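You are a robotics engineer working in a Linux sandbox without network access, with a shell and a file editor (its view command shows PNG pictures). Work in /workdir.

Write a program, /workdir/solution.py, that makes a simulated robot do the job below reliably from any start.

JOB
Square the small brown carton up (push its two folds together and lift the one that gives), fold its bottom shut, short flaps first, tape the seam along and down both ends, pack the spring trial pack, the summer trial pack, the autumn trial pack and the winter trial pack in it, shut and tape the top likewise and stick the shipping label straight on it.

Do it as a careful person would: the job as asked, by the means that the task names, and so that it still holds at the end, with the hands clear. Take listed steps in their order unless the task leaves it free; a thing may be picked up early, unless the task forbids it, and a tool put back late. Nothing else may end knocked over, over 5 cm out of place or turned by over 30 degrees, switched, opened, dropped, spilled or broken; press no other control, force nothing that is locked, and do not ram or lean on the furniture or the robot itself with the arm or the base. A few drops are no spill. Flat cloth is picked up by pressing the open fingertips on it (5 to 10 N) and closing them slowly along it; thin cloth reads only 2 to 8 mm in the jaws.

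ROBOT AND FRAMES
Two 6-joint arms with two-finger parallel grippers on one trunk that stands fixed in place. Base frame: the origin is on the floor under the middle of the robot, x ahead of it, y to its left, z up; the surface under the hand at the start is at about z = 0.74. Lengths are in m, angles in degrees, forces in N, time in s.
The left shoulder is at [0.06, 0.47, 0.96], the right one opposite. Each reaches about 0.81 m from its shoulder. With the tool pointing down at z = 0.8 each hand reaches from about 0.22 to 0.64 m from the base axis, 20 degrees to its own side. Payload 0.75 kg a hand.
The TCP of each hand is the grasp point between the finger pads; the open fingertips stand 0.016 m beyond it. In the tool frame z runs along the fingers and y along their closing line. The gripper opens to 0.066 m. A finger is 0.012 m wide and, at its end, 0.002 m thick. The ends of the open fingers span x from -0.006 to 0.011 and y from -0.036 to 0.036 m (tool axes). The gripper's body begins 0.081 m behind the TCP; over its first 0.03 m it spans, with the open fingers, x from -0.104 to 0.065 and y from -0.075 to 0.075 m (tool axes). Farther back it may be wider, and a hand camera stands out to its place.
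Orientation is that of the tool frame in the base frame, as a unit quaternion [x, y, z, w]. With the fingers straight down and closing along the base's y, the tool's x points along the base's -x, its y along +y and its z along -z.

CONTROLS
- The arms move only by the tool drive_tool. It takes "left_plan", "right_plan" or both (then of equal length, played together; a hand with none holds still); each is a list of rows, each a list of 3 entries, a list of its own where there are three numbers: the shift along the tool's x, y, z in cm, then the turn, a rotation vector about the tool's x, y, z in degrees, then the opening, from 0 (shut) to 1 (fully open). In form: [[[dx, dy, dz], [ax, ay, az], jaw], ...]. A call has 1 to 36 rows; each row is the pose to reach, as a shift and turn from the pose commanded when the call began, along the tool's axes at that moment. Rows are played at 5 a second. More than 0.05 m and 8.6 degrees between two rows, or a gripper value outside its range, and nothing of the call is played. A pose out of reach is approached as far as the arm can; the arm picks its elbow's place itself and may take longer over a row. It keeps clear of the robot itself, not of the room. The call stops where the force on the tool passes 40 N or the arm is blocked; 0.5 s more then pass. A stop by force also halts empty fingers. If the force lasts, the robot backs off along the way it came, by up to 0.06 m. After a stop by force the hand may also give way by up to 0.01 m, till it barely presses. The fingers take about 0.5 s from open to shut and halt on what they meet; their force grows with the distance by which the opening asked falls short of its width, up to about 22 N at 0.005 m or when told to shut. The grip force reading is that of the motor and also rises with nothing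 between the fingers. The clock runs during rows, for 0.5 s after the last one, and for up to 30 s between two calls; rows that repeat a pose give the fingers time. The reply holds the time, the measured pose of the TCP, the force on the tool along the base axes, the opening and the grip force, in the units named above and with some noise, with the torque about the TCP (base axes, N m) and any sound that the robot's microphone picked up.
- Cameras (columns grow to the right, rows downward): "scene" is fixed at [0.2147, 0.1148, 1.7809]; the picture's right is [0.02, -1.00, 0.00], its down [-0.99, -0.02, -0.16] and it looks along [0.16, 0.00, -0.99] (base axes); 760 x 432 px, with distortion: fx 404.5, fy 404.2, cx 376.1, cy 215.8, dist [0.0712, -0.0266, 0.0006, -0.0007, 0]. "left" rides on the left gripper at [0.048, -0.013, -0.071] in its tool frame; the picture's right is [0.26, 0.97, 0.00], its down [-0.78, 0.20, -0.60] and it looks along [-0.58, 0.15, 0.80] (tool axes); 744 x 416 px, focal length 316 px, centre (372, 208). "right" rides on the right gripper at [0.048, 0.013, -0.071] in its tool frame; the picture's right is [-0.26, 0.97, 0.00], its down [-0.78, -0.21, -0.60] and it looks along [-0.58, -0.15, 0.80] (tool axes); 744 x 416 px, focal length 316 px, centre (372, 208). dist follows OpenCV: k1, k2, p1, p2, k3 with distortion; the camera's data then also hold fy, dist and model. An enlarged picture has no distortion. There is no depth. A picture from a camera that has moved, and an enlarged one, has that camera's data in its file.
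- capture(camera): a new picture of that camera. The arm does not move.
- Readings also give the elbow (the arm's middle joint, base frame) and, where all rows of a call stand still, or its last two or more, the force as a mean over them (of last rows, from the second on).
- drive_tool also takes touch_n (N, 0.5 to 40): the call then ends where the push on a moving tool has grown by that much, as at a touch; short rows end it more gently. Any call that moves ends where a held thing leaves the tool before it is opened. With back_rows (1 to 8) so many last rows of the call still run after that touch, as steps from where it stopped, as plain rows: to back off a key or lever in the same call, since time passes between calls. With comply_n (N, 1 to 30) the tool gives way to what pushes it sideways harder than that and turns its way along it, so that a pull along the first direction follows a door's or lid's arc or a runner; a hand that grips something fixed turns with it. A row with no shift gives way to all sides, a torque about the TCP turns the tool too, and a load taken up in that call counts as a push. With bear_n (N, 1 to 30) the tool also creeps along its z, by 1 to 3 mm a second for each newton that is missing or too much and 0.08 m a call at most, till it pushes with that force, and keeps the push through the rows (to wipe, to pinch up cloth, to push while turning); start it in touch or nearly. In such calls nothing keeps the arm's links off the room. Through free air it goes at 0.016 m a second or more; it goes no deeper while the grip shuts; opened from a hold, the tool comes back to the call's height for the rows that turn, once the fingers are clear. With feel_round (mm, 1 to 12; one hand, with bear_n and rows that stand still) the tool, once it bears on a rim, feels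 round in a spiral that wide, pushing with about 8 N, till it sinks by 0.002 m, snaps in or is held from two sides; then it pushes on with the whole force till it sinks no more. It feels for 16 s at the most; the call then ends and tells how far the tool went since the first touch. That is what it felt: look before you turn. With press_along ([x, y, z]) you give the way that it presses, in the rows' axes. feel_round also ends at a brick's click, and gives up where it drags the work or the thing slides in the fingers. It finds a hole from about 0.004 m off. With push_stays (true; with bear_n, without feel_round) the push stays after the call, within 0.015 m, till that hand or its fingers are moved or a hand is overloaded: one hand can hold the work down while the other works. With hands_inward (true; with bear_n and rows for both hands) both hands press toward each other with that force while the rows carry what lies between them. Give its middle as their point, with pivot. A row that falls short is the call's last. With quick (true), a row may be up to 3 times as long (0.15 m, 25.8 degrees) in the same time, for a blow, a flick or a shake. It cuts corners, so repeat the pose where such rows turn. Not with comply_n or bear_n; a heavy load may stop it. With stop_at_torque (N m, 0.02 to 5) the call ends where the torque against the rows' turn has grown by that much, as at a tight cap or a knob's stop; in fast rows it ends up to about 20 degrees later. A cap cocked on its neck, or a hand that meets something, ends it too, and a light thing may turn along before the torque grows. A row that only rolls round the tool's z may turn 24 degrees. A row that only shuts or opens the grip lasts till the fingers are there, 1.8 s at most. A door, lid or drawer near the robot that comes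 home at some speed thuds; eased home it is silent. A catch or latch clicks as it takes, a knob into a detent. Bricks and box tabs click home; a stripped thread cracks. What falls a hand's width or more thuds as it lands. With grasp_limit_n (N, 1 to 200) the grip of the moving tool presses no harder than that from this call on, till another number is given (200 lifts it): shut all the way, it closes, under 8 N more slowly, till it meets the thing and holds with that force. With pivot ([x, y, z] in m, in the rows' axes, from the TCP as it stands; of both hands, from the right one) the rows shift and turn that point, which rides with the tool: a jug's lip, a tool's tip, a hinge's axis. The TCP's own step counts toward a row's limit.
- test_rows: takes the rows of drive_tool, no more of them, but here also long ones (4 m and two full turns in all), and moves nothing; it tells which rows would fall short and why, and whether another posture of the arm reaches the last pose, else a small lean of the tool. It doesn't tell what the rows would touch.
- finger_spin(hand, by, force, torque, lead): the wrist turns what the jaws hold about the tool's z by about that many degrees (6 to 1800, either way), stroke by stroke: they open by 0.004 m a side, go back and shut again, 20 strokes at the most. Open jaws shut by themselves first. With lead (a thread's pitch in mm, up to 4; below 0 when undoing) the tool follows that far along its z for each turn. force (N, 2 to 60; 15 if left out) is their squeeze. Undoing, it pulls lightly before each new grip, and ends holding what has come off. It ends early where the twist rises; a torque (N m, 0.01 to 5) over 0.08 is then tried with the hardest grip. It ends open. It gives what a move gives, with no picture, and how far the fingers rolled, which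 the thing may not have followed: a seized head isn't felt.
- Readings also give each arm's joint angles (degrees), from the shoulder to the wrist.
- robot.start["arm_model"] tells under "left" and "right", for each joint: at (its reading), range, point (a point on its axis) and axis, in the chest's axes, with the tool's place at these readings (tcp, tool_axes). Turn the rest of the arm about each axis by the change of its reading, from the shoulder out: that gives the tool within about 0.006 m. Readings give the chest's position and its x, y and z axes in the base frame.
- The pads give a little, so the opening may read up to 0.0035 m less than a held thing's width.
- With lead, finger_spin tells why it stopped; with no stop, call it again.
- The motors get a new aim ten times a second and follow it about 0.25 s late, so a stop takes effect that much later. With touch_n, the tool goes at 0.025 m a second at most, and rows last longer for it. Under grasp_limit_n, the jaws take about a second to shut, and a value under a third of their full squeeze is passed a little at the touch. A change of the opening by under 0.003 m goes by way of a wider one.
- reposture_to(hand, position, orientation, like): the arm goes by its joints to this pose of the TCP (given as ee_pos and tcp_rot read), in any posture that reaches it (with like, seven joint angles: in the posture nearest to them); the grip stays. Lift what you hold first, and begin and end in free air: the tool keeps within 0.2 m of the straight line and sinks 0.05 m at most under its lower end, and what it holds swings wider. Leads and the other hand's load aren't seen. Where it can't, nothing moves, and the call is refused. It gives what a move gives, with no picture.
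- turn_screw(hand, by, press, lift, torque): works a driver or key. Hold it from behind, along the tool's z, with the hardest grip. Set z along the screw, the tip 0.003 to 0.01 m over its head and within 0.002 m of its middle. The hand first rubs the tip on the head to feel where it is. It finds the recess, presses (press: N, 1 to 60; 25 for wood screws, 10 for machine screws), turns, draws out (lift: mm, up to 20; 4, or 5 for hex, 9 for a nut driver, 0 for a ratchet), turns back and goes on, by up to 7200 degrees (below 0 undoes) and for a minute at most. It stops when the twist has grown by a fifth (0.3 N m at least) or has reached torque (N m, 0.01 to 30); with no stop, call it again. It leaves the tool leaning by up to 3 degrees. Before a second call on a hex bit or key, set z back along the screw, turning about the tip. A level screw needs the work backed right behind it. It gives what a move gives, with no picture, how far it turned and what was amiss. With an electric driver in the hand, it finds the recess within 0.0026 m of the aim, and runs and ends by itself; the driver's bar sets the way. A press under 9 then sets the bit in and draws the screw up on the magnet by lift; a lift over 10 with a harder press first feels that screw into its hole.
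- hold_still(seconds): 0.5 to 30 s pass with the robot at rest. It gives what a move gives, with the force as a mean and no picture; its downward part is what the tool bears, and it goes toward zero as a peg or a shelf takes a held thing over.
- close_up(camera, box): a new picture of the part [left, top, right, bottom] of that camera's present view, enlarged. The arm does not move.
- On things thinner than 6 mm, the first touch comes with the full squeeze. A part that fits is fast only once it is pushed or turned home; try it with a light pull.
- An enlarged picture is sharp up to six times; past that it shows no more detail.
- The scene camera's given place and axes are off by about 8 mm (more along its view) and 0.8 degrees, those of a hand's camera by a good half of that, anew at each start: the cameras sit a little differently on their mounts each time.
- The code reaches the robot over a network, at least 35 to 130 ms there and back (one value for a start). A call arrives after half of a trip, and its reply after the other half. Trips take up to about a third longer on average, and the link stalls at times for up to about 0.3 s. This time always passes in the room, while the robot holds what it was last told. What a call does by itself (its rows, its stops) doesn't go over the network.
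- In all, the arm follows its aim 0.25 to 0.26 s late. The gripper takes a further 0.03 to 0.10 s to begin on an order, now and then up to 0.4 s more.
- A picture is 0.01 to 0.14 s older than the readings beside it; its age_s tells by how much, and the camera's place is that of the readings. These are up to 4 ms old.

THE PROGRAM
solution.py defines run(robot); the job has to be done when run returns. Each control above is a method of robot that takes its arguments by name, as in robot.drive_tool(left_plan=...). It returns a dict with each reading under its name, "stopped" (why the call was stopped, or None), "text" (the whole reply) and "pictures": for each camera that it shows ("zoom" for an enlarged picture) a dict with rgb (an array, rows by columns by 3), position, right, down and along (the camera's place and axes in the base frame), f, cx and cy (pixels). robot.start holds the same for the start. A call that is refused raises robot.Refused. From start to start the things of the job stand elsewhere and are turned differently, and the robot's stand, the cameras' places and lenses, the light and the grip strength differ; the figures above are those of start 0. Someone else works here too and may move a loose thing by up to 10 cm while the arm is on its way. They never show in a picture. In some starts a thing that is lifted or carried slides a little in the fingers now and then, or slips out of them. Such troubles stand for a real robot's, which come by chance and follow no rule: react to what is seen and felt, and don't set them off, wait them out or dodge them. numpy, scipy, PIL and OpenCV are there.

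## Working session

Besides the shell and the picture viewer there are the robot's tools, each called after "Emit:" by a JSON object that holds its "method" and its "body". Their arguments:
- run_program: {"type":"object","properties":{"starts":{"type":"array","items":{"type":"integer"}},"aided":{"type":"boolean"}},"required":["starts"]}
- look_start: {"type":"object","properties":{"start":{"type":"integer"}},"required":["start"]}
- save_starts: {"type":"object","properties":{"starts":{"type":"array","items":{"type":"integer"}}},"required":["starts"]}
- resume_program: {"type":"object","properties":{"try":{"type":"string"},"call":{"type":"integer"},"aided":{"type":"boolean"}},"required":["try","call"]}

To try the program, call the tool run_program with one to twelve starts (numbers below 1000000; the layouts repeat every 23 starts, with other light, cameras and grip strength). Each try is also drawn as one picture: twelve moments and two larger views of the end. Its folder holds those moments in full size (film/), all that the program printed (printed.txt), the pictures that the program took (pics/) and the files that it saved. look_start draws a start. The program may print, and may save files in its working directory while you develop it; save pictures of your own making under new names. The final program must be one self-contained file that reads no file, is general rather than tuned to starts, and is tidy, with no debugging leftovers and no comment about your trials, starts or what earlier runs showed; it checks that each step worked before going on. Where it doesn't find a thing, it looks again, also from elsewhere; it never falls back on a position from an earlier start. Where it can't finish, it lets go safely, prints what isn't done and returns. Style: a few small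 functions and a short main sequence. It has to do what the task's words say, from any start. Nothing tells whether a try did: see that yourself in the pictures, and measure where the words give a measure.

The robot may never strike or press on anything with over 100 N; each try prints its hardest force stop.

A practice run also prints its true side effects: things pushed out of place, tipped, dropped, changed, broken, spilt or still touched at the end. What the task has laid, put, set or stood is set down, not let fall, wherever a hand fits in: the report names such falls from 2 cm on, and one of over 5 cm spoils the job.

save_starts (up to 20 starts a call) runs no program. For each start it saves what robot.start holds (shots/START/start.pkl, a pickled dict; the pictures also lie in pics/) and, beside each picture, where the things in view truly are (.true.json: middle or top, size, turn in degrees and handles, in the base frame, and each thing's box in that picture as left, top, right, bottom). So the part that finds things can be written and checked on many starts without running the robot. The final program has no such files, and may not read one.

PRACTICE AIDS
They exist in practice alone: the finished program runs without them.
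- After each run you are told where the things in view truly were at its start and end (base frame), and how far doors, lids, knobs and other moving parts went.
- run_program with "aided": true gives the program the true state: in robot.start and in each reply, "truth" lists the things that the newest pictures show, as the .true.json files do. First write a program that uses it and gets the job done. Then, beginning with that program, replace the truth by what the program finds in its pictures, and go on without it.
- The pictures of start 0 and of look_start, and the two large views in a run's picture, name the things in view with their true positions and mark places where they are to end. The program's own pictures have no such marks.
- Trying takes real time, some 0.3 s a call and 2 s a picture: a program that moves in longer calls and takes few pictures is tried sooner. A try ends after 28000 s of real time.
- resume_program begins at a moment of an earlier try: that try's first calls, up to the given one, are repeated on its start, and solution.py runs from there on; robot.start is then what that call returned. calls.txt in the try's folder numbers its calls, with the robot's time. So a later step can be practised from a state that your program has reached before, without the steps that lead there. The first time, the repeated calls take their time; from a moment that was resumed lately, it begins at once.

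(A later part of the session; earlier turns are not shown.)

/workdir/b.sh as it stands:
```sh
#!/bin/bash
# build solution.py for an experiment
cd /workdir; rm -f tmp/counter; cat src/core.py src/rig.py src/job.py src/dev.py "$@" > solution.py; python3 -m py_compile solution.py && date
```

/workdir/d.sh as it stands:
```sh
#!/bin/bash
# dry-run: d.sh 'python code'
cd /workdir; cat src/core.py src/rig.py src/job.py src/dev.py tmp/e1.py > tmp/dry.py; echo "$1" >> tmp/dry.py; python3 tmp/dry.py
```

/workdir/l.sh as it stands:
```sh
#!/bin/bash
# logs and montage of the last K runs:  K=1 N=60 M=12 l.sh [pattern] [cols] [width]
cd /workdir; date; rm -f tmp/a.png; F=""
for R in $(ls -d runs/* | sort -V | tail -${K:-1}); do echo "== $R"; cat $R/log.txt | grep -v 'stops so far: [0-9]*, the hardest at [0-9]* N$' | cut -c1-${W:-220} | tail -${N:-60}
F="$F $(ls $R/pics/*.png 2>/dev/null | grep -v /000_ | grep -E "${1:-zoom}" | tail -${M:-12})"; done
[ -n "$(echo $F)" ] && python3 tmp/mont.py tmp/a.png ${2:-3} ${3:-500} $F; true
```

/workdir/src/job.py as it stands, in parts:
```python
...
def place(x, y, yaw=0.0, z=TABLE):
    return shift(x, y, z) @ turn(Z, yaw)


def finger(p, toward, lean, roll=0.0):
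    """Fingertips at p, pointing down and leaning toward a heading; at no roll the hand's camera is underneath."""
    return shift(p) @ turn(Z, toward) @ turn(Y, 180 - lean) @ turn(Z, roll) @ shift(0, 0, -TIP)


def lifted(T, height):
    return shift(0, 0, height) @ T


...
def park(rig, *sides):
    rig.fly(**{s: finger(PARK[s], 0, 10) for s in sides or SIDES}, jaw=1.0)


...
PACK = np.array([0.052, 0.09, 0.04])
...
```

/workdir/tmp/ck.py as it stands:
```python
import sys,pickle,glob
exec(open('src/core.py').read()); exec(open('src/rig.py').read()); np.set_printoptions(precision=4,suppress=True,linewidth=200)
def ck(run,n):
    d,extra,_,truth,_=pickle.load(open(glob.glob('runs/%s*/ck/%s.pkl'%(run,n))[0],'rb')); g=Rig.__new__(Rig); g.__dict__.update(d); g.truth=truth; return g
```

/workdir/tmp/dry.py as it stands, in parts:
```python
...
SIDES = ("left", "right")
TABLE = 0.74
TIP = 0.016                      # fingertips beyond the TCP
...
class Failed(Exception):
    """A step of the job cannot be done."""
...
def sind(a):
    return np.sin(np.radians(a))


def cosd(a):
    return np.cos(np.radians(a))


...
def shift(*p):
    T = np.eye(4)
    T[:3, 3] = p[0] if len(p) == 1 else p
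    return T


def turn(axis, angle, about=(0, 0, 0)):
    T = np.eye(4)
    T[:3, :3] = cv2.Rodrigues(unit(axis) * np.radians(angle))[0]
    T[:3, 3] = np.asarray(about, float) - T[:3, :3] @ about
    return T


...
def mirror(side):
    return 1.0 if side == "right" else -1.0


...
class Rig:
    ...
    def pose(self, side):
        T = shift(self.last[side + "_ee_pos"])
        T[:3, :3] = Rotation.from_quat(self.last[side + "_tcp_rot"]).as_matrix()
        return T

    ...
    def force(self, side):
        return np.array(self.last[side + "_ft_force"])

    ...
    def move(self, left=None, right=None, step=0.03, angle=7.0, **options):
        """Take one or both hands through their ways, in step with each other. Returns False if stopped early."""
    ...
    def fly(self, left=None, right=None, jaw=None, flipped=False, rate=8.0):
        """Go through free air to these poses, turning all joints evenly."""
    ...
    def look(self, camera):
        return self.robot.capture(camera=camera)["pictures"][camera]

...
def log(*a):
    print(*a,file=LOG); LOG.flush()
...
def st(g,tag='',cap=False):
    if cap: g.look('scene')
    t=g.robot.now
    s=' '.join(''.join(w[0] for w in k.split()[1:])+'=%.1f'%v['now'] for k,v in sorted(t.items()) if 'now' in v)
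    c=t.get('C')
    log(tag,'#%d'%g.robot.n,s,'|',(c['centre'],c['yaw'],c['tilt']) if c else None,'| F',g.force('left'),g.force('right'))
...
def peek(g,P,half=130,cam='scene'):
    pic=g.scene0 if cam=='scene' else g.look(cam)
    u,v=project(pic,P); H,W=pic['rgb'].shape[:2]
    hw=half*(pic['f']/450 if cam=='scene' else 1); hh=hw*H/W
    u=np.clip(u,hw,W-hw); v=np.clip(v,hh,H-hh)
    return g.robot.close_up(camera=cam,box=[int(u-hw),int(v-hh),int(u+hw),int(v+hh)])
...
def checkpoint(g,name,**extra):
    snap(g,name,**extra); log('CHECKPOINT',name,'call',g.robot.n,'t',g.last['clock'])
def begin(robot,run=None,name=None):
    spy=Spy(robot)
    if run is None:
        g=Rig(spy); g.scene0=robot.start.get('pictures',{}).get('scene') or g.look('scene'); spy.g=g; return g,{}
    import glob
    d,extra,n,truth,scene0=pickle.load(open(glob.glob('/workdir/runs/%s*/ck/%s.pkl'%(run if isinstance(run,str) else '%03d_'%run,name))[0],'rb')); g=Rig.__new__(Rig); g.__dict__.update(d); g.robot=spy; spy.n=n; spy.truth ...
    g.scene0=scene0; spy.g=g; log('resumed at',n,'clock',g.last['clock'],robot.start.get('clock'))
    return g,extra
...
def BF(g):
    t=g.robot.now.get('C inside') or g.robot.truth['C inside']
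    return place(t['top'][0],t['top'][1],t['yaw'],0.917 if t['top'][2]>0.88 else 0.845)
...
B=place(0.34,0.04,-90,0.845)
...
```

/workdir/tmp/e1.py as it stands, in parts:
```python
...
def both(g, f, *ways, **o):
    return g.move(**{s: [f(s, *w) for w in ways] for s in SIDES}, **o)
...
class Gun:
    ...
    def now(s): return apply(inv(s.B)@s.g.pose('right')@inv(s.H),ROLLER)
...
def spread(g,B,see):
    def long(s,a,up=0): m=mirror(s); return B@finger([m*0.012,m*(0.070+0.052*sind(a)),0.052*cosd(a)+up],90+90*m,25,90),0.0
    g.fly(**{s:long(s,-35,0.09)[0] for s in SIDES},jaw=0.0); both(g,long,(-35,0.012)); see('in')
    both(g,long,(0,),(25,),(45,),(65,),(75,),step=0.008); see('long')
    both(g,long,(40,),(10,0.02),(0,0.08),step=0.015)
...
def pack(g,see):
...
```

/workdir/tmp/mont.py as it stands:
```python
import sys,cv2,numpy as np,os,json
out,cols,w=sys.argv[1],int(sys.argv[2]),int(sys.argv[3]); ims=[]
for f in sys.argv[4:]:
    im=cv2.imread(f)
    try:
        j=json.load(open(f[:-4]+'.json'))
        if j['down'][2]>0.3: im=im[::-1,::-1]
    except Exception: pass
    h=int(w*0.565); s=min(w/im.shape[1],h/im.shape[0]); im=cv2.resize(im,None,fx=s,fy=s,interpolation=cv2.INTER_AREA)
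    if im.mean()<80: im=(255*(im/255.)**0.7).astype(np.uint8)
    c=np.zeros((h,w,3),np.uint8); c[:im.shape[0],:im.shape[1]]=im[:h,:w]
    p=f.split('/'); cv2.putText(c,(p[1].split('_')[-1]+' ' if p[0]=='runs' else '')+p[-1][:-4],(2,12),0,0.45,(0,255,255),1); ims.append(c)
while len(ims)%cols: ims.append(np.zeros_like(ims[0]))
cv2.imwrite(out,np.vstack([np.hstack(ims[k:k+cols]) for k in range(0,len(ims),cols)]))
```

Emit:
{"method": "resume_program", "body": {"try": "043_start11", "call": 188, "aided": true}}

```text
start 11: the program ran to its end; ended at 378 s after 34 calls; force stops 0; side effects: none; picture: runs/050_start11/film.png
truly, at the start (base frame, m): small brown carton middle [0.387, -0.12, 0.742], turned -88.0 degrees; spring trial pack middle [0.31, 0.357, 0.76], turned -109.0 degrees; small brown carton inside top [0.343, -0.122, 0.818], turned -88.0 degrees; summer trial pack middle [0.29, 0.193, 0.76], turned 73.0 degrees; autumn trial pack middle [0.442, 0.344, 0.76], turned 149.0 degrees; winter trial pack middle [0.438, 0.142, 0.76], turned 128.0 degrees; shipping label middle [0.575, 0.172, 0.815], turned -97.0 degrees; small brown carton left wall middle [0.386, -0.085, 0.748], turned to 2.0 degrees (shut 90.0, open 0.0); small brown carton left bottom flap middle [0.301, -0.088, 0.748], turned to 0.0 degrees (shut 90.0, open 0.0); small brown carton front bottom flap middle [0.298, -0.123, 0.742], turned to 0.0 degrees (shut 90.0, open 0.0); small brown carton left top flap middle [0.471, -0.083, 0.748], turned to 0.0 degrees (shut 90.0, open 0.0); small brown carton front top flap middle [0.476, -0.118, 0.742], turned to 0.0 degrees (shut 90.0, open 0.0); small brown carton back wall middle [0.392, -0.27, 0.751], turned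 to 178.0 degrees (shut 90.0, open 0.0); small brown carton back bottom flap middle [0.303, -0.273, 0.751], turned to 0.0 degrees (shut 90.0, open 0.0); small brown carton back top flap middle [0.48, -0.267, 0.751], turned to 0.0 degrees (shut 90.0, open 0.0); label feeder middle [0.601, 0.168, 0.777], turned -97.0 degrees
truly, at the end (base frame, m): small brown carton middle [0.4, -0.001, 0.866], turned -92.0 degrees; spring trial pack middle [0.31, 0.357, 0.76], turned -109.0 degrees; small brown carton inside top [0.477, -0.003, 0.911], turned -92.0 degrees; summer trial pack middle [0.571, 0.409, 0.76], turned 91.0 degrees; autumn trial pack middle [0.442, 0.344, 0.76], turned 149.0 degrees; winter trial pack middle [0.4, 0.245, 0.76], turned 92.0 degrees; shipping label middle [0.575, 0.172, 0.815], turned -97.0 degrees; small brown carton front top flap middle [0.401, -0.001, 0.778], turned to 1.2 degrees (shut 90.0, open 0.0); small brown carton left wall middle [0.48, 0.107, 0.866], turned to 89.1 degrees (shut 90.0, open 0.0); small brown carton right wall middle [0.474, -0.116, 0.866], turned to 89.1 degrees (shut 90.0, open 0.0); small brown carton front bottom flap middle [0.438, -0.002, 0.917], turned to 89.6 degrees (shut 90.0, open 0.0); small brown carton left bottom flap middle [0.478, 0.069, 0.913], turned to 89.8 degrees (shut 90.0, open 0.0); small brown carton right bottom flap middle [0.475, -0.078, 0.913], turned to 89.8 degrees (shut 90.0, open 0.0); small brown carton right top flap middle [0.474, -0.116, 0.782], turned to 0.5 degrees (shut 90.0, open 0.0); small brown carton back bottom flap middle [0.515, -0.006, 0.917], turned to 90.1 degrees (shut 90.0, open 0.0); small brown carton back wall middle [0.554, -0.007, 0.866], turned to 90.9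 degrees (shut 90.0, open 0.0)
truly, parts that move: small brown carton left wall turns from 90 (shut) to 0 (open) degrees: 2 at the start, 2 to 89.2 on the way, 89.1 at the end; small brown carton left bottom flap turns from 90 (shut) to 0 (open) degrees: 0 at the start, 0 to 89.9 on the way, 89.8 at the end; small brown carton front bottom flap turns from 90 (shut) to 0 (open) degrees: 0 at the start, 0 to 89.6 on the way, 89.6 at the end; small brown carton left top flap turns from 90 (shut) to 0 (open) degrees: 0 at the start, 0 to 0.3 on the way, 0.3 at the end; small brown carton front top flap turns from 90 (shut) to 0 (open) degrees: 0 at the start, -10.1 to 2.1 on the way, 1.2 at the end; small brown carton back wall turns from 90 (shut) to 0 (open) degrees: 178 at the start, 90.8 to 178 on the way, 90.9 at the end; small brown carton back bottom flap turns from 90 (shut) to 0 (open) degrees: 0 at the start, 0 to 90.3 on the way, 90.1 at the end; small brown carton back top flap turns from 90 (shut) to 0 (open) degrees: 0 at the start, 0 to 0 on the way, 0 at the end
```

```bash
cd /workdir; W=260 ./l.sh zoom 4 400
```

```text
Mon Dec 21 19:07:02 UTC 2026
== runs/050_start11
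resumed at 188 clock 316.3 316.3
carried #210 bbf=90.2 bw=90.9 fbf=89.6 ftf=1.0 lbf=89.9 lw=89.1 rbf=89.9 rtf=-0.0 rw=89.1 | ([0.293, -0.005, 0.866], -87.0, 90) | F [ 1.8 -0.6 -3. ] [ 0.4  1.3 -3.1]
CHECKPOINT carried call 210 t 354.4
lying #218 bbf=90.1 bw=90.9 fbf=89.6 ftf=1.2 lbf=89.8 lw=89.1 rbf=89.8 rtf=0.5 rw=89.1 | ([0.4, -0.001, 0.866], -92.0, 90) | F [ 4.8 -0.8 -1.5] [ 4.1  1.5 -0.9]
CHECKPOINT lying call 218 t 368.4
  #221 drive_tool:  | right hand out of reach, approached as far as the arm can: row 3 (row 3: the arm would meet the robot's body; short by 0.013 m and 0.0 degrees)
FAILED a pose is out of reach
failed #222 bbf=90.1 bw=90.9 fbf=89.6 ftf=1.2 lbf=89.8 lw=89.1 rbf=89.8 rtf=0.5 rw=89.1 | ([0.4, -0.001, 0.866], -92.0, 90) | F [-0.3  3.9  2.3] [-0.4 -3.   2.2]
```

View /workdir/tmp/a.png

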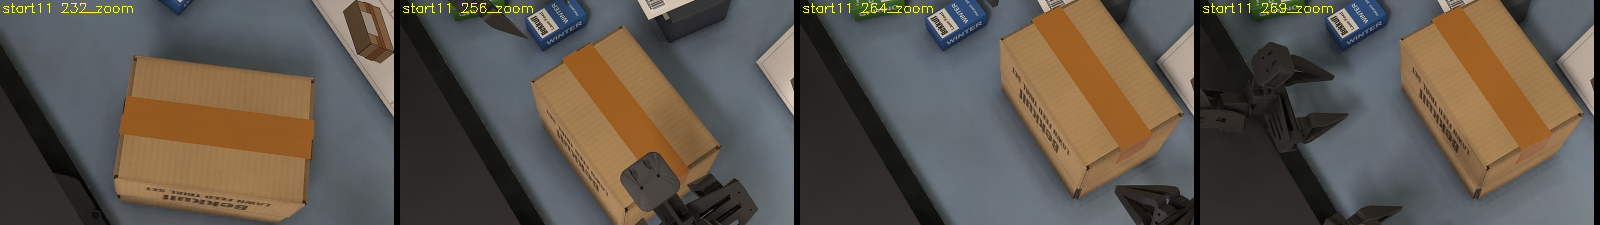

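```bash
cd /workdir; cat > tmp/k.py <<'E'
exec(open('tmp/ck.py').read())
for r,ns in (('048',range(196,207)),('050',range(211,218))):
  for n in ns:
    g=ck(r,n); o=''
    for s in SIDES:
        P=g.pose(s)@shift(0,0,TIP);A=g.aim[s]@shift(0,0,TIP)
        o+=' %s %s e%s F%s'%(s[0],P[:3,3].round(3),((P-A)[:3,3]*1000).round(0),g.force(s).round(0))
    print(r,n,o, g.last['text'].count('commanded'))
E
python3 tmp/k.py
```

```text
048 196  l [0.328 0.133 0.961] e[ 3. -2.  4.] F[-0. -1.  2.] r [ 0.341 -0.182  0.954] e[ 0. -1. -3.] F[-0.  0.  1.] 0
048 197  l [0.329 0.114 0.867] e[ 3. -1. -0.] F[-2.  2.  2.] r [ 0.34  -0.161  0.866] e[-1.  1. -1.] F[-1.  1.  2.] 0
048 198  l [0.343 0.088 0.864] e[15. 18. -3.] F[-14.  29.  11.] r [ 0.35  -0.141  0.862] e[ 12. -24.  -5.] F[ -9. -28.  13.] 0
048 199  l [0.343 0.088 0.864] e[15. 18. -3.] F[-14.  29.  11.] r [ 0.35  -0.141  0.862] e[ 12. -24.  -5.] F[ -9. -28.  13.] 0
048 200  l [0.443 0.093 0.926] e[23. 20.  1.] F[-1. 11.  0.] r [ 0.435 -0.136  0.913] e[ 15. -22. -12.] F[  0. -10.  -1.] 0
048 201  l [0.443 0.093 0.926] e[23. 20.  1.] F[-1. 11.  0.] r [ 0.435 -0.136  0.913] e[ 15. -22. -12.] F[  0. -10.  -1.] 0
048 202  l [0.447 0.092 0.876] e[27. 19. 13.] F[-2. 12. 10.] r [ 0.436 -0.138  0.86 ] e[ 16. -25.  -4.] F[ -1. -11.   6.] 0
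048 203  l [0.447 0.092 0.876] e[27. 19. 13.] F[-2. 12. 10.] r [ 0.436 -0.138  0.86 ] e[ 16. -25.  -4.] F[ -1. -11.   6.] 0
048 204  l [0.423 0.113 0.855] e[ 3. -5. -8.] F[ 6. -2. -4.] r [ 0.417 -0.158  0.848] e[ -3.   0. -16.] F[ 4.  2. -3.] 0
048 205  l [0.423 0.113 0.855] e[ 3. -5. -8.] F[ 6. -2. -4.] r [ 0.417 -0.158  0.848] e[ -3.   0. -16.] F[ 4.  2. -3.] 0
048 206  l [0.42  0.129 0.938] e[-0. -5. -6.] F[ 5. -2. -3.] r [ 0.417 -0.172  0.93 ] e[ -3.   1. -13.] F[ 5.  2. -2.] 0
050 211  l [0.32  0.151 0.96 ] e[ 4. -4.  3.] F[ 0. -1.  1.] r [ 0.333 -0.161  0.953] e[-0.  0. -4.] F[1. 0. 1.] 0
050 212  l [0.323 0.133 0.869] e[ 5. -2.  2.] F[-1.  2.  2.] r [ 0.33  -0.142  0.865] e[-2. -1. -2.] F[ 1. -0.  1.] 0
050 213  l [0.339 0.108 0.868] e[19. 14.  1.] F[-6. 24. 10.] r [ 0.341 -0.12   0.861] e[ 11. -20.  -6.] F[ -3. -20.   7.] 0
050 214  l [0.439 0.113 0.926] e[19. 15.  1.] F[-2. 11.  0.] r [ 0.434 -0.116  0.914] e[ 14. -19. -11.] F[ -0. -10.   2.] 0
050 215  l [0.442 0.114 0.867] e[22. 17.  4.] F[-3. 12.  4.] r [ 0.431 -0.115  0.858] e[ 11. -17.  -5.] F[ -4. -11.   6.] 0
050 216  l [0.424 0.131 0.857] e[ 4. -7. -7.] F[ 5. -2. -4.] r [ 0.417 -0.139  0.845] e[ -3.  -0. -19.] F[ 5.  1. -3.] 0
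050 217  l [0.422 0.148 0.939] e[ 2. -6. -5.] F[ 5. -1. -2.] r [ 0.417 -0.153  0.926] e[ -3.   1. -17.] F[ 4.  2. -1.] 0
```

```bash
cd /workdir; cat > tmp/flip.py <<'E'
def flip(g,B,goal,see):
    M=B@shift(0,-0.003,-0.066); N=goal@shift(0,0,TABLE+0.07-goal[2,3]); U=lifted(N,0.105)
    def f(s,T,t,inset=0.018): return T@turn(X,-t)@finger([mirror(s)*(0.1135-inset),0,0],90+90*mirror(s),90-38*cosd(t),-90*mirror(s)),0.0
    g.fly(**{s:f(s,lifted(M,0.11),0,-0.045)[0] for s in SIDES},jaw=0.0)
    both(g,f,(lifted(M,0.005),0,-0.025))
    both(g,f,(lifted(M,0.005),0),step=0.008); see('pinched')
    both(g,f,(lifted(M,0.03),0),(U,0),step=0.02); see('lifted')
    both(g,f,*[(U,t) for t in np.linspace(0,90,14)[1:]],angle=8.5); see('90')
    both(g,f,*[(U,t) for t in np.linspace(90,180,14)[1:]],angle=8.5); see('180')
    both(g,f,(lifted(N,0.03),180),step=0.02); both(g,f,(N,180),step=0.008); see('down')
    both(g,f,(N,180,0),(N,180,-0.025),step=0.008)
    both(g,f,(lifted(N,0.17),180,-0.05))
E
cat tmp/tape.py tmp/flip.py tmp/pack.py > tmp/e1.py; cat >> tmp/e1.py <<'E'
def run(robot):
    g,x=begin(robot,'050','carried'); g.look('scene')
    def see(tag): peek(g,[0.36,0.02,0.85],130); st(g,tag)
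    no=lambda t:0
    try:
        flip(g,BF(g),place(0.325,0.045,-90),see); park(g); see('upright'); checkpoint(g,'upright')
        if BF(g)[2,3]>0.88 or g.robot.now['C']['tilt']>100: raise Failed('not upright')
        spread(g,BF(g),see); park(g); see('spread'); checkpoint(g,'spread')
        pack(g,see); see('packed'); checkpoint(g,'packed')
    except Failed as e: log('FAILED',e); see('failed')
E
./d.sh "
g=dry(); s=lambda t:print(t,[-g.aim[h][:3,0].round(1) for h in SIDES])
flip(g,place(0.37,0.0,-90,0.917),place(0.325,0.045,-90),s); park(g)
"
```

```text
  dry t4  l m44 f4 e99 [ 22. -11. 117.  30.  67.  92.] r m44 f4 e99 [ 22. -11. 117.  30.  67.  92.]
  dry t9  l m10 f4 e99 [ 25.   5. 117.  64.  53. 165.] r m10 f4 e99 [ 25.   5. 117.  64.  53. 165.]
  dry t10  l m15 f6 e99 [ 28.  20. 121.  82.  45. 142.] r m15 f6 e99 [ 28.  20. 121.  82.  45. 142.]
  dry t12  l m29 f1 e99 [ 34.  23. 116.  83.  41. 146.] r m29 f1 e99 [ 34.  23. 116.  83.  41. 146.]
pinched [array([-1., -0.,  0.]), array([-1.,  0.,  0.])]
  dry t13  l m21 f3 e99 [ 31.   6. 127.  76.  44. 154.] r m11 f3 e99 [ 43.  14. 115.  76.  36. 164.]
lifted [array([-1., -0.,  0.]), array([-1.,  0.,  0.])]
  LIMIT left -1.3 [0.3297 0.1542 0.9218] [ 24.  19. 118.  75.  69. 176.]
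  LIMIT left -3.7 [0.3301 0.1546 0.9207] [ 23.  21. 118.  78.  73. 179.]
  LIMIT left -4.0 [0.3301 0.155  0.9195] [  22.   23.  118.   82.   76. -179.]
  LIMIT left -1.8 [0.3298 0.1554 0.9183] [  21.   25.  120.   86.   78. -177.]
  LIMIT right -0.0 [ 0.3273 -0.0633  0.9243] [ 40.  18. 110.  74.  47. 175.]
  LIMIT right -3.5 [ 0.3283 -0.0635  0.9237] [ 38.  20. 108.  75.  53. 179.]
  LIMIT right -3.8 [ 0.3291 -0.0638  0.9228] [  37.   23.  107.   77.   57. -179.]
  LIMIT right -1.7 [ 0.3297 -0.0642  0.9218] [  36.   25.  107.   80.   62. -177.]
  dry t20  l m3 f7 e99 [ 25.  15. 119.  73.  63. 172.] r m-4 f9 e99 [ 37.  22. 108.  76.  56. -68.]
  dry t27  l m-4 f9 e99 [ 22.  22. 118.  80.  74.  34.] r m-4 f9 e99 [  34.   28.  108.   86.   66. -174.]
  dry t34  l m-4 f9 e99 [  23.   27.  134.  112.   83. -163.] r m1 f7 e99 [  38.   31.  124.  125.   75. -159.]
90 [array([ 0., -0.,  1.]), array([0., 0., 1.])]
  dry t37  l m17 f18 e99 [ 31.   6. 127.  76.  44. -26.] r m20 f22 e99 [ 43.  14. 115.  76.  36. -16.]
180 [array([1., 0., 0.]), array([1., 0., 0.])]
  dry t38  l m48 f5 e99 [ 31.  18. 130.  91.  42. -48.] r m46 f6 e99 [ 43.  24. 117.  94.  35. -38.]
  dry t40  l m46 f2 e99 [ 31.  24. 130.  97.  43. -56.] r m41 f2 e99 [ 43.  29. 117. 101.  36. -46.]
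down [array([1., 0., 0.]), array([1., 0., 0.])]
  dry t41  l m44 f1 e99 [ 24.  22. 134.  93.  46. -59.] r m41 f1 e99 [ 38.  26. 124. 100.  39. -51.]
  dry t43  l m44 f8 e99 [ 19.  -7. 128.  62.  58. -16.] r m49 f8 e99 [ 34.   0. 119.  64.  46.  -7.]
  dry t46  l m44 f7 e99 [ 19. -27. 116.  -3.  82.  19.] r m44 f7 e99 [ 19. -27. 116.  -3.  82.  19.]
```

```bash
cd /workdir; sed -i 's/90-38\*cosd(t),-90\*mirror(s))/90-38*cosd(t),90*mirror(s))/' tmp/flip.py tmp/e1.py; ./d.sh "
g=dry(); s=lambda t:print(t,[-g.aim[h][:3,0].round(1) for h in SIDES])
flip(g,place(0.37,0.0,-90,0.917),place(0.325,0.045,-90),s); park(g)
"; ./b.sh tmp/e1.py
```

```text
  dry t2  l m47 f8 e99 [ 25.   5. 117.  64.  53. -15.] r m47 f8 e99 [ 25.   5. 117.  64.  53. -15.]
  dry t4  l m50 f6 e99 [ 28.  20. 121.  82.  45. -38.] r m50 f6 e99 [ 28.  20. 121.  82.  45. -38.]
  dry t5  l m47 f1 e99 [ 34.  23. 116.  83.  41. -34.] r m47 f1 e99 [ 34.  23. 116.  83.  41. -34.]
pinched [array([1., 0., 0.]), array([ 1., -0.,  0.])]
  dry t7  l m49 f3 e99 [ 31.   6. 127.  76.  44. -26.] r m49 f3 e99 [ 43.  14. 115.  76.  36. -16.]
lifted [array([1., 0., 0.]), array([ 1., -0.,  0.])]
  dry t10  l m42 f7 e99 [ 23.  27. 134. 112.  83.  17.] r m38 f7 e99 [ 38.  31. 124. 125.  75.  21.]
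90 [array([ 0.,  0., -1.]), array([ 0., -0., -1.])]
  dry t13  l m21 f18 e99 [ 31.   6. 127.  76.  44. 154.] r m11 f22 e99 [ 43.  14. 115.  76.  36. 164.]
180 [array([-1.,  0., -0.]), array([-1., -0., -0.])]
  dry t14  l m26 f5 e99 [ 31.  18. 130.  91.  42. 132.] r m17 f6 e99 [ 43.  24. 117.  94.  35. 142.]
  dry t16  l m45 f2 e99 [ 31.  24. 130.  97.  43. 124.] r m36 f2 e99 [ 43.  29. 117. 101.  36. 134.]
down [array([-1.,  0., -0.]), array([-1., -0., -0.])]
  dry t18  l m44 f1 e99 [ 24.  22. 134.  93.  46. 121.] r m41 f1 e99 [ 38.  26. 124. 100.  39. 129.]
  dry t19  l m11 f8 e99 [ 19.  -7. 128.  62.  58. 164.] r m2 f8 e99 [ 34.   0. 119.  64.  46. 173.]
  dry t24  l m14 f4 e99 [ 19. -17. 122.  29.  70.  92.] r m5 f4 e99 [ 27. -14. 118.  30.  64.  96.]
  dry t28  l m44 f4 e99 [ 19. -27. 116.  -3.  82.  19.] r m44 f4 e99 [ 19. -27. 116.  -3.  82.  19.]
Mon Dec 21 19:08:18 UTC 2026
```

Emit:
{"method": "resume_program", "body": {"try": "050_start11", "call": 210, "aided": true}}

```text
start 11: the program ran to its end; ended at 522 s after 112 calls; force stops 0; side effects: none; picture: runs/051_start11/film.png
truly, at the start (base frame, m): small brown carton middle [0.387, -0.12, 0.742], turned -88.0 degrees; spring trial pack middle [0.31, 0.357, 0.76], turned -109.0 degrees; small brown carton inside top [0.343, -0.122, 0.818], turned -88.0 degrees; summer trial pack middle [0.29, 0.193, 0.76], turned 73.0 degrees; autumn trial pack middle [0.442, 0.344, 0.76], turned 149.0 degrees; winter trial pack middle [0.438, 0.142, 0.76], turned 128.0 degrees; shipping label middle [0.575, 0.172, 0.815], turned -97.0 degrees; small brown carton left wall middle [0.386, -0.085, 0.748], turned to 2.0 degrees (shut 90.0, open 0.0); small brown carton left bottom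 flap middle [0.301, -0.088, 0.748], turned to 0.0 degrees (shut 90.0, open 0.0); small brown carton front bottom flap middle [0.298, -0.123, 0.742], turned to 0.0 degrees (shut 90.0, open 0.0); small brown carton left top flap middle [0.471, -0.083, 0.748], turned to 0.0 degrees (shut 90.0, open 0.0); small brown carton front top flap middle [0.476, -0.118, 0.742], turned to 0.0 degrees (shut 90.0, open 0.0); small brown carton back wall middle [0.392, -0.27, 0.751], turned to 178.0 degrees (shut 90.0, open 0.0); small brown carton back bottom flap middle [0.303, -0.273, 0.751], turned to 0.0 degrees (shut 90.0, open 0.0); small brown carton back top flap middle [0.48, -0.267, 0.751], turned to 0.0 degrees (shut 90.0, open 0.0); label feeder middle [0.601, 0.168, 0.777], turned -97.0 degrees
truly, at the end (base frame, m): small brown carton middle [0.415, 0.05, 0.793], turned -67.0 degrees; spring trial pack middle [0.37, -0.04, 0.767], turned 23.0 degrees; small brown carton inside top [0.344, 0.021, 0.748], turned -67.0 degrees; summer trial pack middle [0.322, 0.073, 0.767], turned 23.0 degrees; autumn trial pack middle [0.369, -0.041, 0.807], turned -157.0 degrees; winter trial pack middle [0.32, 0.072, 0.807], turned 23.0 degrees; shipping label middle [0.575, 0.172, 0.815], turned -97.0 degrees; small brown carton left top flap middle [0.301, 0.124, 0.878], turned to -1.1 degrees (shut 90.0, open 0.0); red tape gun middle [0.419, -0.493, 0.769], turned 18.0 degrees; small brown carton right top flap middle [0.387, -0.083, 0.878], turned to 0.6 degrees (shut 90.0, open 0.0); small brown carton left wall middle [0.301, 0.123, 0.793], turned to 89.1 degrees (shut 90.0, open 0.0); small brown carton front top flap middle [0.42, 0.052, 0.882], turned to -8.0 degrees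 (shut 90.0, open 0.0); small brown carton right wall middle [0.387, -0.084, 0.793], turned to 89.1 degrees (shut 90.0, open 0.0); small brown carton back top flap middle [0.267, -0.014, 0.881], turned to -10.6 degrees (shut 90.0, open 0.0); small brown carton left bottom flap middle [0.317, 0.088, 0.746], turned to 89.7 degrees (shut 90.0, open 0.0)
truly, parts that move: small brown carton left wall turns from 90 (shut) to 0 (open) degrees: 2 at the start, 2 to 89.2 on the way, 89.1 at the end; small brown carton left bottom flap turns from 90 (shut) to 0 (open) degrees: 0 at the start, 0 to 89.9 on the way, 89.7 at the end; small brown carton front bottom flap turns from 90 (shut) to 0 (open) degrees: 0 at the start, 0 to 89.6 on the way, 89.6 at the end; small brown carton left top flap turns from 90 (shut) to 0 (open) degrees: 0 at the start, -1.8 to 0.3 on the way, -1.1 at the end; small brown carton front top flap turns from 90 (shut) to 0 (open) degrees: 0 at the start, -18.9 to 2.1 on the way, -8 at the end; small brown carton back wall turns from 90 (shut) to 0 (open) degrees: 178 at the start, 90.8 to 178 on the way, 90.9 at the end; small brown carton back bottom flap turns from 90 (shut) to 0 (open) degrees: 0 at the start, 0 to 90.3 on the way, 89.9 at the end; small brown carton back top flap turns from 90 (shut) to 0 (open) degrees: 0 at the start, -21.4 to 0.5 on the way, -10.6 at the end
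```

```bash
cd /workdir; M=16 W=260 ./l.sh zoom 4 400
```

```text
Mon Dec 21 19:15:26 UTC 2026
== runs/051_start11
resumed at 210 clock 354.4 354.2
pinched #215 bbf=90.2 bw=90.9 fbf=89.6 ftf=-5.2 lbf=89.8 lw=89.2 rbf=89.9 rtf=-0.0 rw=89.2 | ([0.309, -0.005, 0.866], -87.0, 90) | F [-7.1 19.8  7.9] [ -3.2 -16.    7.6]
lifted #217 bbf=90.1 bw=90.9 fbf=89.6 ftf=-1.2 lbf=89.8 lw=89.2 rbf=89.8 rtf=-0.0 rw=89.1 | ([0.273, 0.039, 0.909], -88.0, 89) | F [ 3.9 11.9 -2.3] [  4.6 -11.7  -3.4]
90 #219 bbf=90.1 bw=90.9 fbf=89.6 lbf=89.8 ltf=0.3 lw=89.2 rbf=89.8 rtf=-0.0 rw=89.1 | ([0.364, 0.04, 0.976], -90.0, 176) | F [ 2.3 15.9 -1.1] [  3.6 -15.6  -3.3]
180 #221 bbf=90.0 bw=90.9 fbf=89.6 lbf=89.7 ltf=0.3 lw=89.1 rbf=89.7 rtf=-0.0 rw=89.1 | ([0.41, 0.04, 0.889], -93.0, 90) | F [-4.  15.1 -0.2] [ -3.2 -16.6  -0.3]
down #224 bbf=90.0 bw=90.9 fbf=89.6 lbf=89.7 ltf=0.3 lw=89.1 rbf=89.7 rtf=-0.0 rw=89.1 | ([0.416, 0.041, 0.792], -94.0, 90) | F [-2.5 18.1  5.7] [ -2.3 -15.8   8.8]
upright #229 btf=0.5 bw=90.9 ftf=-1.2 lbf=89.7 ltf=0.3 lw=89.1 rtf=-0.0 rw=89.1 | ([0.404, 0.038, 0.793], -95.0, 90) | F [ 1.3  1.3 -3.8] [ 1.3  0.1 -2.2]
CHECKPOINT upright call 229 t 386.0
in #233 btf=0.5 bw=90.9 fbf=89.6 ftf=-1.2 ltf=0.3 lw=89.1 rbf=89.7 rtf=-0.0 rw=89.1 | ([0.404, 0.038, 0.793], -95.0, 90) | F [ 0.8 -1.2  2.2] [ 0.3 -0.3  1.5]
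long #235 btf=-21.4 bw=90.9 fbf=89.6 ftf=-18.9 ltf=-1.8 lw=89.1 rbf=89.7 rtf=4.3 rw=89.1 | ([0.407, 0.057, 0.792], -70.0, 90) | F [8.6 1.6 6.3] [-16.1  -9.3  16.9]
spread #239 btf=-10.6 ftf=-8.1 lbf=89.7 ltf=-1.2 lw=89.1 rtf=1.4 rw=89.1 | ([0.412, 0.057, 0.793], -67.0, 90) | F [ 3.  -1.7  2.1] [2.8 0.3 0.9]
CHECKPOINT spread call 239 t 412.4
spring 0.14784780915158108 [ 23.9283  15.2413 132.5482   0.      32.2105   4.9283] [ 58.1906  54.1877  55.1326   0.      70.6797 171.1906]
width 0.0527
 l #254 t430 p [0.3466 0.0154 0.9756] e [ 1. -5.  1.] [-0.5 -2.1 -0.6] F [-0.5 -0.6 -0.1] M [0.06, -0.04, -0.02] w 0.0528 q [ 58.  40.  46.  -0.  94. 171.]
 l #255 t432 p [0.3474 0.0154 0.8445] e [ 6. -6.  5.] [-0.6 -2.  -0.5] F [ 0.3 -1.6 -0.2] M [0.14, 0.04, -0.03] w 0.0528 q [ 58.  44.  64.  -0.  72. 171.]
 l #256 t435 p [ 0.3602 -0.0075  0.7949] e [10. -7. 11.] [-0.9 -2.2 -0.2] F [-0.9  2.3  6.7] M [0.22, -0.05, -0.03] w 0.0525 q [ 58.  54.  55.  -0.  71. 171.]
set spring #257 bbf=89.9 btf=-10.6 bw=90.9 fbf=89.6 ftf=-8.1 lbf=89.7 rbf=89.7 rtf=1.4 rw=89.1 | ([0.415, 0.051, 0.792], -67.0, 90) | F [-0.9  2.3  6.7] [1.3 0.7 0.7]
[('spring trial pack', array([ 0.066,  0.   , -0.077]), 0)]
summer 4.520382072882954 [ 6.4882 49.2957 66.4923  0.     64.212   7.4882] [ 56.909   40.4959  82.0703   0.      57.4338 -10.091 ]
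width 0.0528
 l #274 t458 p [0.34   0.0341 0.9787] e [  1.  -5. -12.] [ 0.8 -1.1 -0.6] F [ 5.8 -8.5 -0.4] M [0.05, 0.0, 0.03] w 0.0528 q [ 58.  34.  55.  -1.  91. -10.]
 l #275 t460 p [0.3416 0.0326 0.8618] e [ 4. -5.  6.] [-1.  -2.  -0.6] F [ 0.7 -0.5  0.4] M [0.07, 0.01, 0.01] w 0.0528 q [ 57.  38.  72.  -1.  69. -10.]
 l #276 t462 p [0.334  0.0536 0.805 ] e [ 7. -7.  4.] [-1.  -2.  -0.3] F [ 0.  -1.1  0.5] M [0.06, 0.04, 0.01] w 0.0528 q [ 57.  39.  82.  -0.  58. -10.]
set summer #277 bbf=89.9 btf=-10.6 bw=90.9 fbf=89.6 ftf=-8.1 lbf=89.7 ltf=-1.2 lw=89.1 rbf=89.7 | ([0.415, 0.051, 0.793], -67.0, 90) | F [ 0.  -1.1  0.5] [ 0.4 -0.3 -0.5]
[('spring trial pack', array([ 0.066,  0.   , -0.077]), 0), ('summer trial pack', array([-0.056,  0.   , -0.077]), 0)]
autumn 2.2271258509298435 [ 15.2375  28.9184 106.5402   0.      44.5414  74.2375] [ 58.2525  52.8846  49.7359   0.      77.3795 171.2525]
width 0.0528
 l #295 t485 p [0.3504 0.0085 0.9774] e [ 1. -4.  0.] [-0.1 -2.  -0.4] F [ 2.9 -3.8  1.3] M [0.17, 0.07, -0.01] w 0.0528 q [ 58.  42.  41.  -0.  96. 171.]
 l #296 t487 p [0.3511 0.0066 0.8865] e [ 5. -6.  4.] [-0.8 -2.1 -0.6] F [ 0.9 -1.2 -1.1] M [0.17, 0.06, -0.03] w 0.0527 q [ 58.  43.  57.  -0.  79. 171.]
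 l #297 t490 p [ 0.3626 -0.0149  0.8337] e [ 7. -5.  7.] [-0.8 -2.1 -0.6] F [1.3 0.4 5.1] M [0.17, 0.02, -0.03] w 0.0526 q [ 58.  53.  49.  -0.  78. 171.]
set autumn #298 bbf=89.9 btf=-10.6 bw=90.9 fbf=89.6 ftf=-8.1 lbf=89.7 rbf=89.7 rtf=0.6 rw=89.1 | ([0.416, 0.05, 0.792], -67.0, 90) | F [1.3 0.4 5.1] [ 0.2  0.2 -0.3]
[('spring trial pack', array([ 0.066,  0.   , -0.077]), 0), ('summer trial pack', array([-0.056,  0.   , -0.077]), 0), ('autumn trial pack', array([ 0.067, -0.001, -0.038]), 0)]
winter 1.0132830069213707 [ 31.7761  31.354  101.8108   0.      46.8352  33.7761] [ 56.9724  36.6698  80.5205   0.      62.8097 -10.0276]
width 0.0523
 l #314 t510 p [0.3385 0.0323 0.9759] e [ 0. -5.  3.] [-0.9 -1.9 -0.8] F [ 1.3 -1.6 -0.1] M [0.06, 0.0, -0.01] w 0.0523 q [ 58.  34.  56.  -0.  90. -10.]
 l #315 t512 p [0.3398 0.0335 0.8825] e [ 4. -5.  5.] [-1.1 -2.1 -0.7] F [ 1.1 -1.1  0.9] M [0.07, 0.01, -0.01] w 0.0523 q [ 57.  37.  69.  -0.  74. -10.]
 l #316 t515 p [0.3307 0.0556 0.8292] e [ 7. -6.  6.] [-1.1 -2.  -0.7] F [1.1 0.4 3.2] M [0.15, 0.15, -0.01] w 0.0527 q [ 57.  37.  80.  -0.  62. -10.]
set winter #317 bbf=89.9 btf=-10.6 bw=90.9 fbf=89.6 ftf=-8.0 lbf=89.7 ltf=-1.1 lw=89.1 rbf=89.7 | ([0.415, 0.05, 0.793], -67.0, 90) | F [1.1 0.4 3.2] [-0.7  0.5 -0.2]
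[('spring trial pack', array([ 0.066,  0.   , -0.078]), 0), ('summer trial pack', array([-0.056,  0.   , -0.078]), 0), ('autumn trial pack', array([ 0.067, -0.001, -0.038]), 0), ('winter trial pack', array([-0.056, -0.002, -0.038]), 0)]
packed #322 btf=-10.6 ftf=-8.0 lbf=89.7 ltf=-1.1 lw=89.1 rtf=0.6 rw=89.1 | ([0.415, 0.05, 0.793], -67.0, 90) | F [ 2.2 -1.3  1.8] [-0.2 -0.5  0. ]
CHECKPOINT packed call 322 t 521.8
```

View /workdir/tmp/a.png

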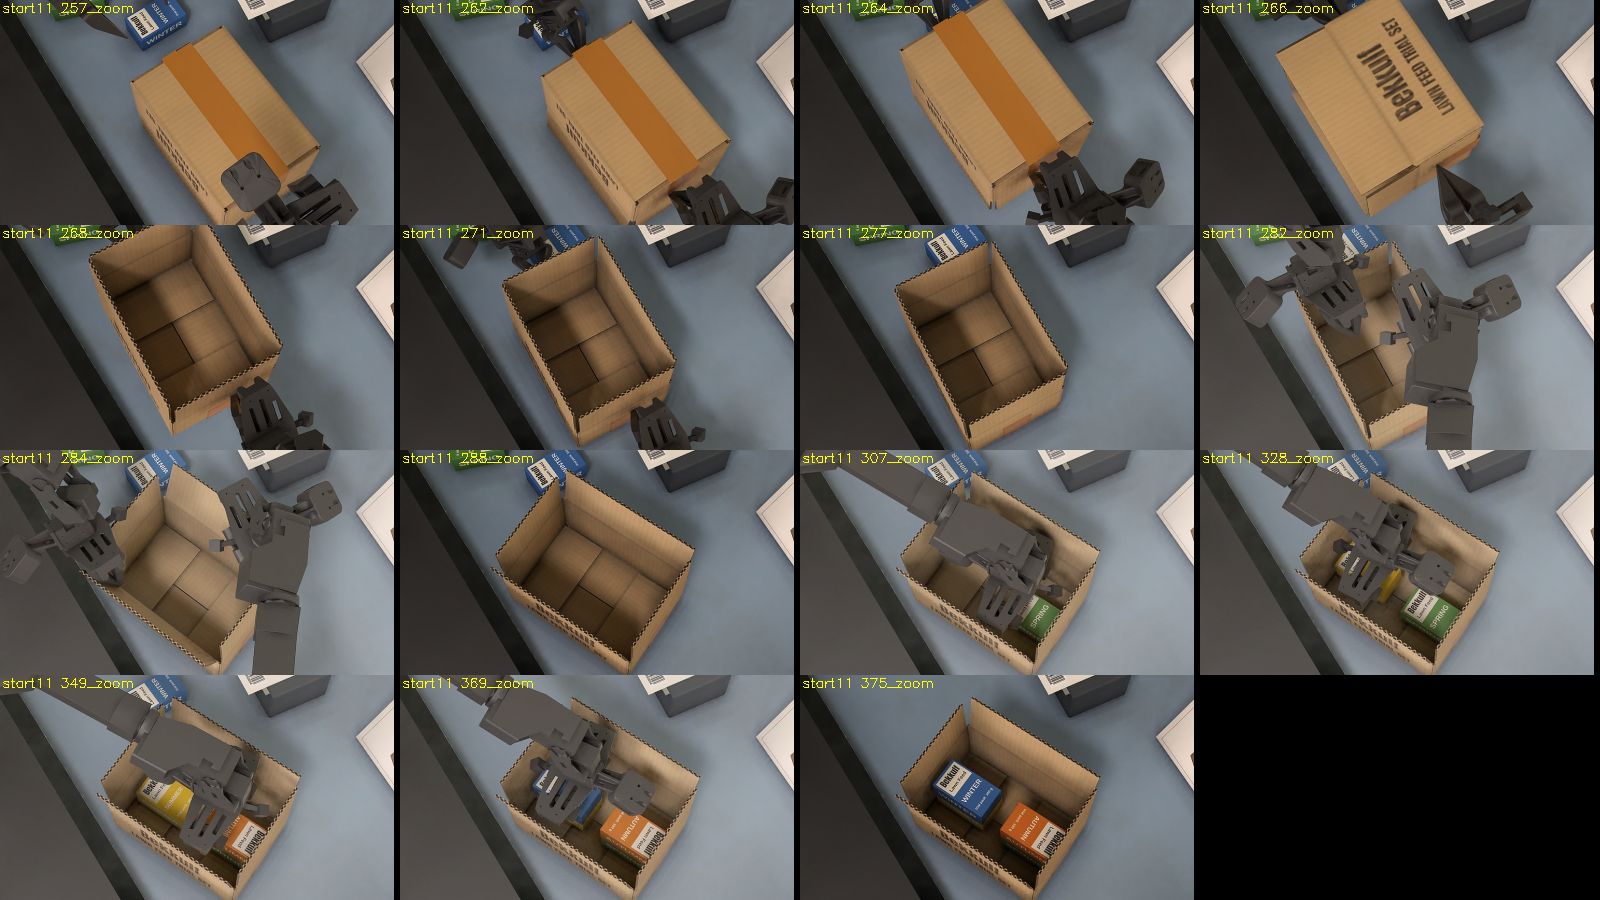

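```bash
cd /workdir
cp tmp/flaps.py tmp/flaps_old.py; cat > tmp/flaps.py <<'E'
def flaps(g,Bs,see,near=0):
    def arc(a,r,lift=0.004): return -r*sind(a)+lift*cosd(a), r*cosd(a)+lift*sind(a)
    def short(s,a,v,tilt=0,down=0,out=0):
        du,z=arc(a,0.042); B=Bs[s]
        T=B@shift(0,v,z-0.004-down)@turn(X,tilt)@finger([mirror(s)*(0.1118+du+out),0,0],90+90*mirror(s),55)
        return (T,0.0) if s=='left' else (shift(T[:3,1]*0.033*np.sign(T[:3,1]@B[:3,1]))@T,1.0)
    def long(s,a,down=0,up=0,u=0.055):
        dv,z=arc(a,0.045); m=mirror(s)
        return Bs[s]@finger([m*u,-m*(0.0768+dv),z-down+up],90+90*m,22),0.0
    g.fly(**{s:short(s,0,0.042,0,-0.09,0.035)[0] for s in SIDES})
    both(g,short,(0,0.042,0,-0.01,0.025)); see('ready')
    both(g,short,*[(a,0.042,0,d) for a,d in ((0,-0.008),(25,-0.005),(50,0),(75,0.002),(90,0.010))],step=0.008); see('short')
    g.move([short('left',90,0.015,0,0.010),short('left',90,-0.01,0,0.010),None],[short('right',90,0.02,22,0.008),short('right',90,-0.008,24,0.008),None],step=0.008,angle=5); see('tucked')
    g.move([short('left',90,-0.015,0,-0.04,0.03),(lifted(short('left',90,0,0,0,0.02)[0],0.095),0.0),long('left',30,0,0.05),long('left',45)],None,step=0.015); see('held')
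    g.move(None,[short('right',90,-0.008,15,-0.012,0.03),short('right',90,-0.008,10,-0.03,0.075),long('right',near-25,0,0.07,0.15)],step=0.015)
    g.move([long('left',65),long('left',90,0.012)],[long('right',near-25,0,0.07),long('right',near-25,0,0.012)],step=0.01); see('far')
    g.move(None,[long('right',a,d) for a,d in ((near,0),(near/2+25,0),(50,0),(70,0.002),(90,0.014))]+[None]*3,step=0.008); see('near')
    g.move(**{s:[long(s,60,0,0.01),long(s,45,0,0.08)] for s in SIDES},step=0.015)
def off(B,*e): return B@shift(*(np.array(e[:3])/1000))@turn(Z,e[3])
E
cat tmp/tape.py tmp/flaps.py > tmp/e1.py; cat >> tmp/e1.py <<'E'
def run(robot):
    g,x=begin(robot,'028','up'); g.look('scene')
    def see(tag): peek(g,[0.35,0.0,0.92],110); st(g,tag)
    try:
        B=BF(g); log(B[:3,3]); flaps(g,{s:B for s in SIDES},see); park(g); see('done')
    except Failed as e: log('FAILED',e); see('failed')
E
./d.sh "
g=dry(); s=lambda t:print(t,[g.aim[h][:3,3].round(3) for h in SIDES])
B=place(0.34,0.0,-90,0.917)
flaps(g,{h:B for h in SIDES},s); park(g)
B=place(0.33,0.04,-90,0.845)
flaps(g,{h:B for h in SIDES},lambda t:0,-25); park(g)
"; ./b.sh tmp/e1.py
```

```text
  dry t4  l m44 f8 e99 [ 24.   1. 106.  59.  61. -92.] r m44 f8 e99 [ 22.   7.  99.  58.  63. -91.]
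  dry t5  l m62 f5 e99 [  25.    8.  114.   68.   53. -107.] r m57 f5 e99 [  23.   13.  107.   66.   56. -105.]
ready [array([0.382, 0.154, 0.974]), array([ 0.415, -0.154,  0.974])]
  dry t9  l m50 f1 e99 [  35.   20.  109.   78.   44. -113.] r m46 f1 e99 [  32.   24.  102.   74.   46. -109.]
short [array([0.382, 0.083, 0.916]), array([ 0.415, -0.083,  0.916])]
  dry t11  l m50 f1 e99 [  40.   14.  119.   84.   39. -118.] r m22 f8 e99 [  42.   12.  122.  104.   28. -153.]
tucked [array([0.33 , 0.083, 0.916]), array([ 0.358, -0.083,  0.931])]
  dry t15  l m46 f12 e67 [ 46.  23.  78.  17.  63. -50.]
held [array([0.388, 0.061, 0.966]), array([ 0.358, -0.083,  0.931])]
  dry t19  r m30 f10 e99 [ 53. -11. 108.  14.  65. -41.]
  dry t23  l m46 f1 e78 [ 47.  24.  86.  18.  55. -52.] r m61 f2 e91 [ 62.   6. 100.  13.  55. -34.]
far [array([0.372, 0.061, 0.924]), array([ 0.241, -0.061,  0.983])]
  dry t27  r m53 f1 e95 [ 53.  17.  98.  17.  49. -46.]
near [array([0.372, 0.061, 0.924]), array([ 0.308, -0.061,  0.922])]
  dry t30  l m47 f3 e65 [ 46.  22.  65.  16.  78. -46.] r m54 f2 e84 [ 55.   9.  84.  13.  69. -38.]
  dry t34  l m44 f4 e68 [ 19. -27. 116.  -3.  82.  19.] r m44 f3 e85 [ 19. -27. 116.  -3.  82.  19.]
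  dry t38  l m45 f8 e99 [  18.    3.  119.   66.   59. -110.] r m45 f7 e99 [  28.   13.  105.   66.   53. -101.]
  dry t39  l m49 f6 e99 [  20.   14.  124.   77.   52. -126.] r m48 f5 e99 [  29.   22.  109.   77.   47. -117.]
  dry t42  l m40 f1 e99 [  30.   26.  118.   90.   45. -135.] r m35 f1 e99 [  37.   35.  100.   85.   41. -121.]
  LIMIT right -1.1 [ 0.3484 -0.0429  0.8588] [  47.   25.  119.  129.   29. -176.]
  LIMIT right -1.1 [ 0.3484 -0.0429  0.8588] [  47.   25.  119.  129.   29. -176.]
  dry t45  l m33 f1 e99 [  35.   22.  128.  100.   43. -142.] r m-1 f10 e99 [  47.   25.  119.  129.   29. -176.]
  dry t49  l m35 f14 e88 [ 43.  22.  96.  21.  49. -59.]
  dry t53  r m7 f12 e99 [ 61.  -3. 117.  14.  48. -37.]
  dry t57  l m46 f1 e96 [ 44.  24. 101.  24.  42. -62.] r m53 f2 e97 [ 67.  17. 103.  13.  41. -31.]
  dry t61  r m42 f1 e94 [ 58.  28.  95.  18.  40. -45.]
  dry t64  l m47 f2 e87 [ 43.  16.  87.  18.  62. -54.] r m44 f2 e87 [ 59.  17.  87.  13.  58. -36.]
  dry t68  l m44 f4 e89 [ 19. -27. 116.  -3.  82.  19.] r m44 f3 e88 [ 19. -27. 116.  -3.  82.  19.]
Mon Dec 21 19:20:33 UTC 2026
```

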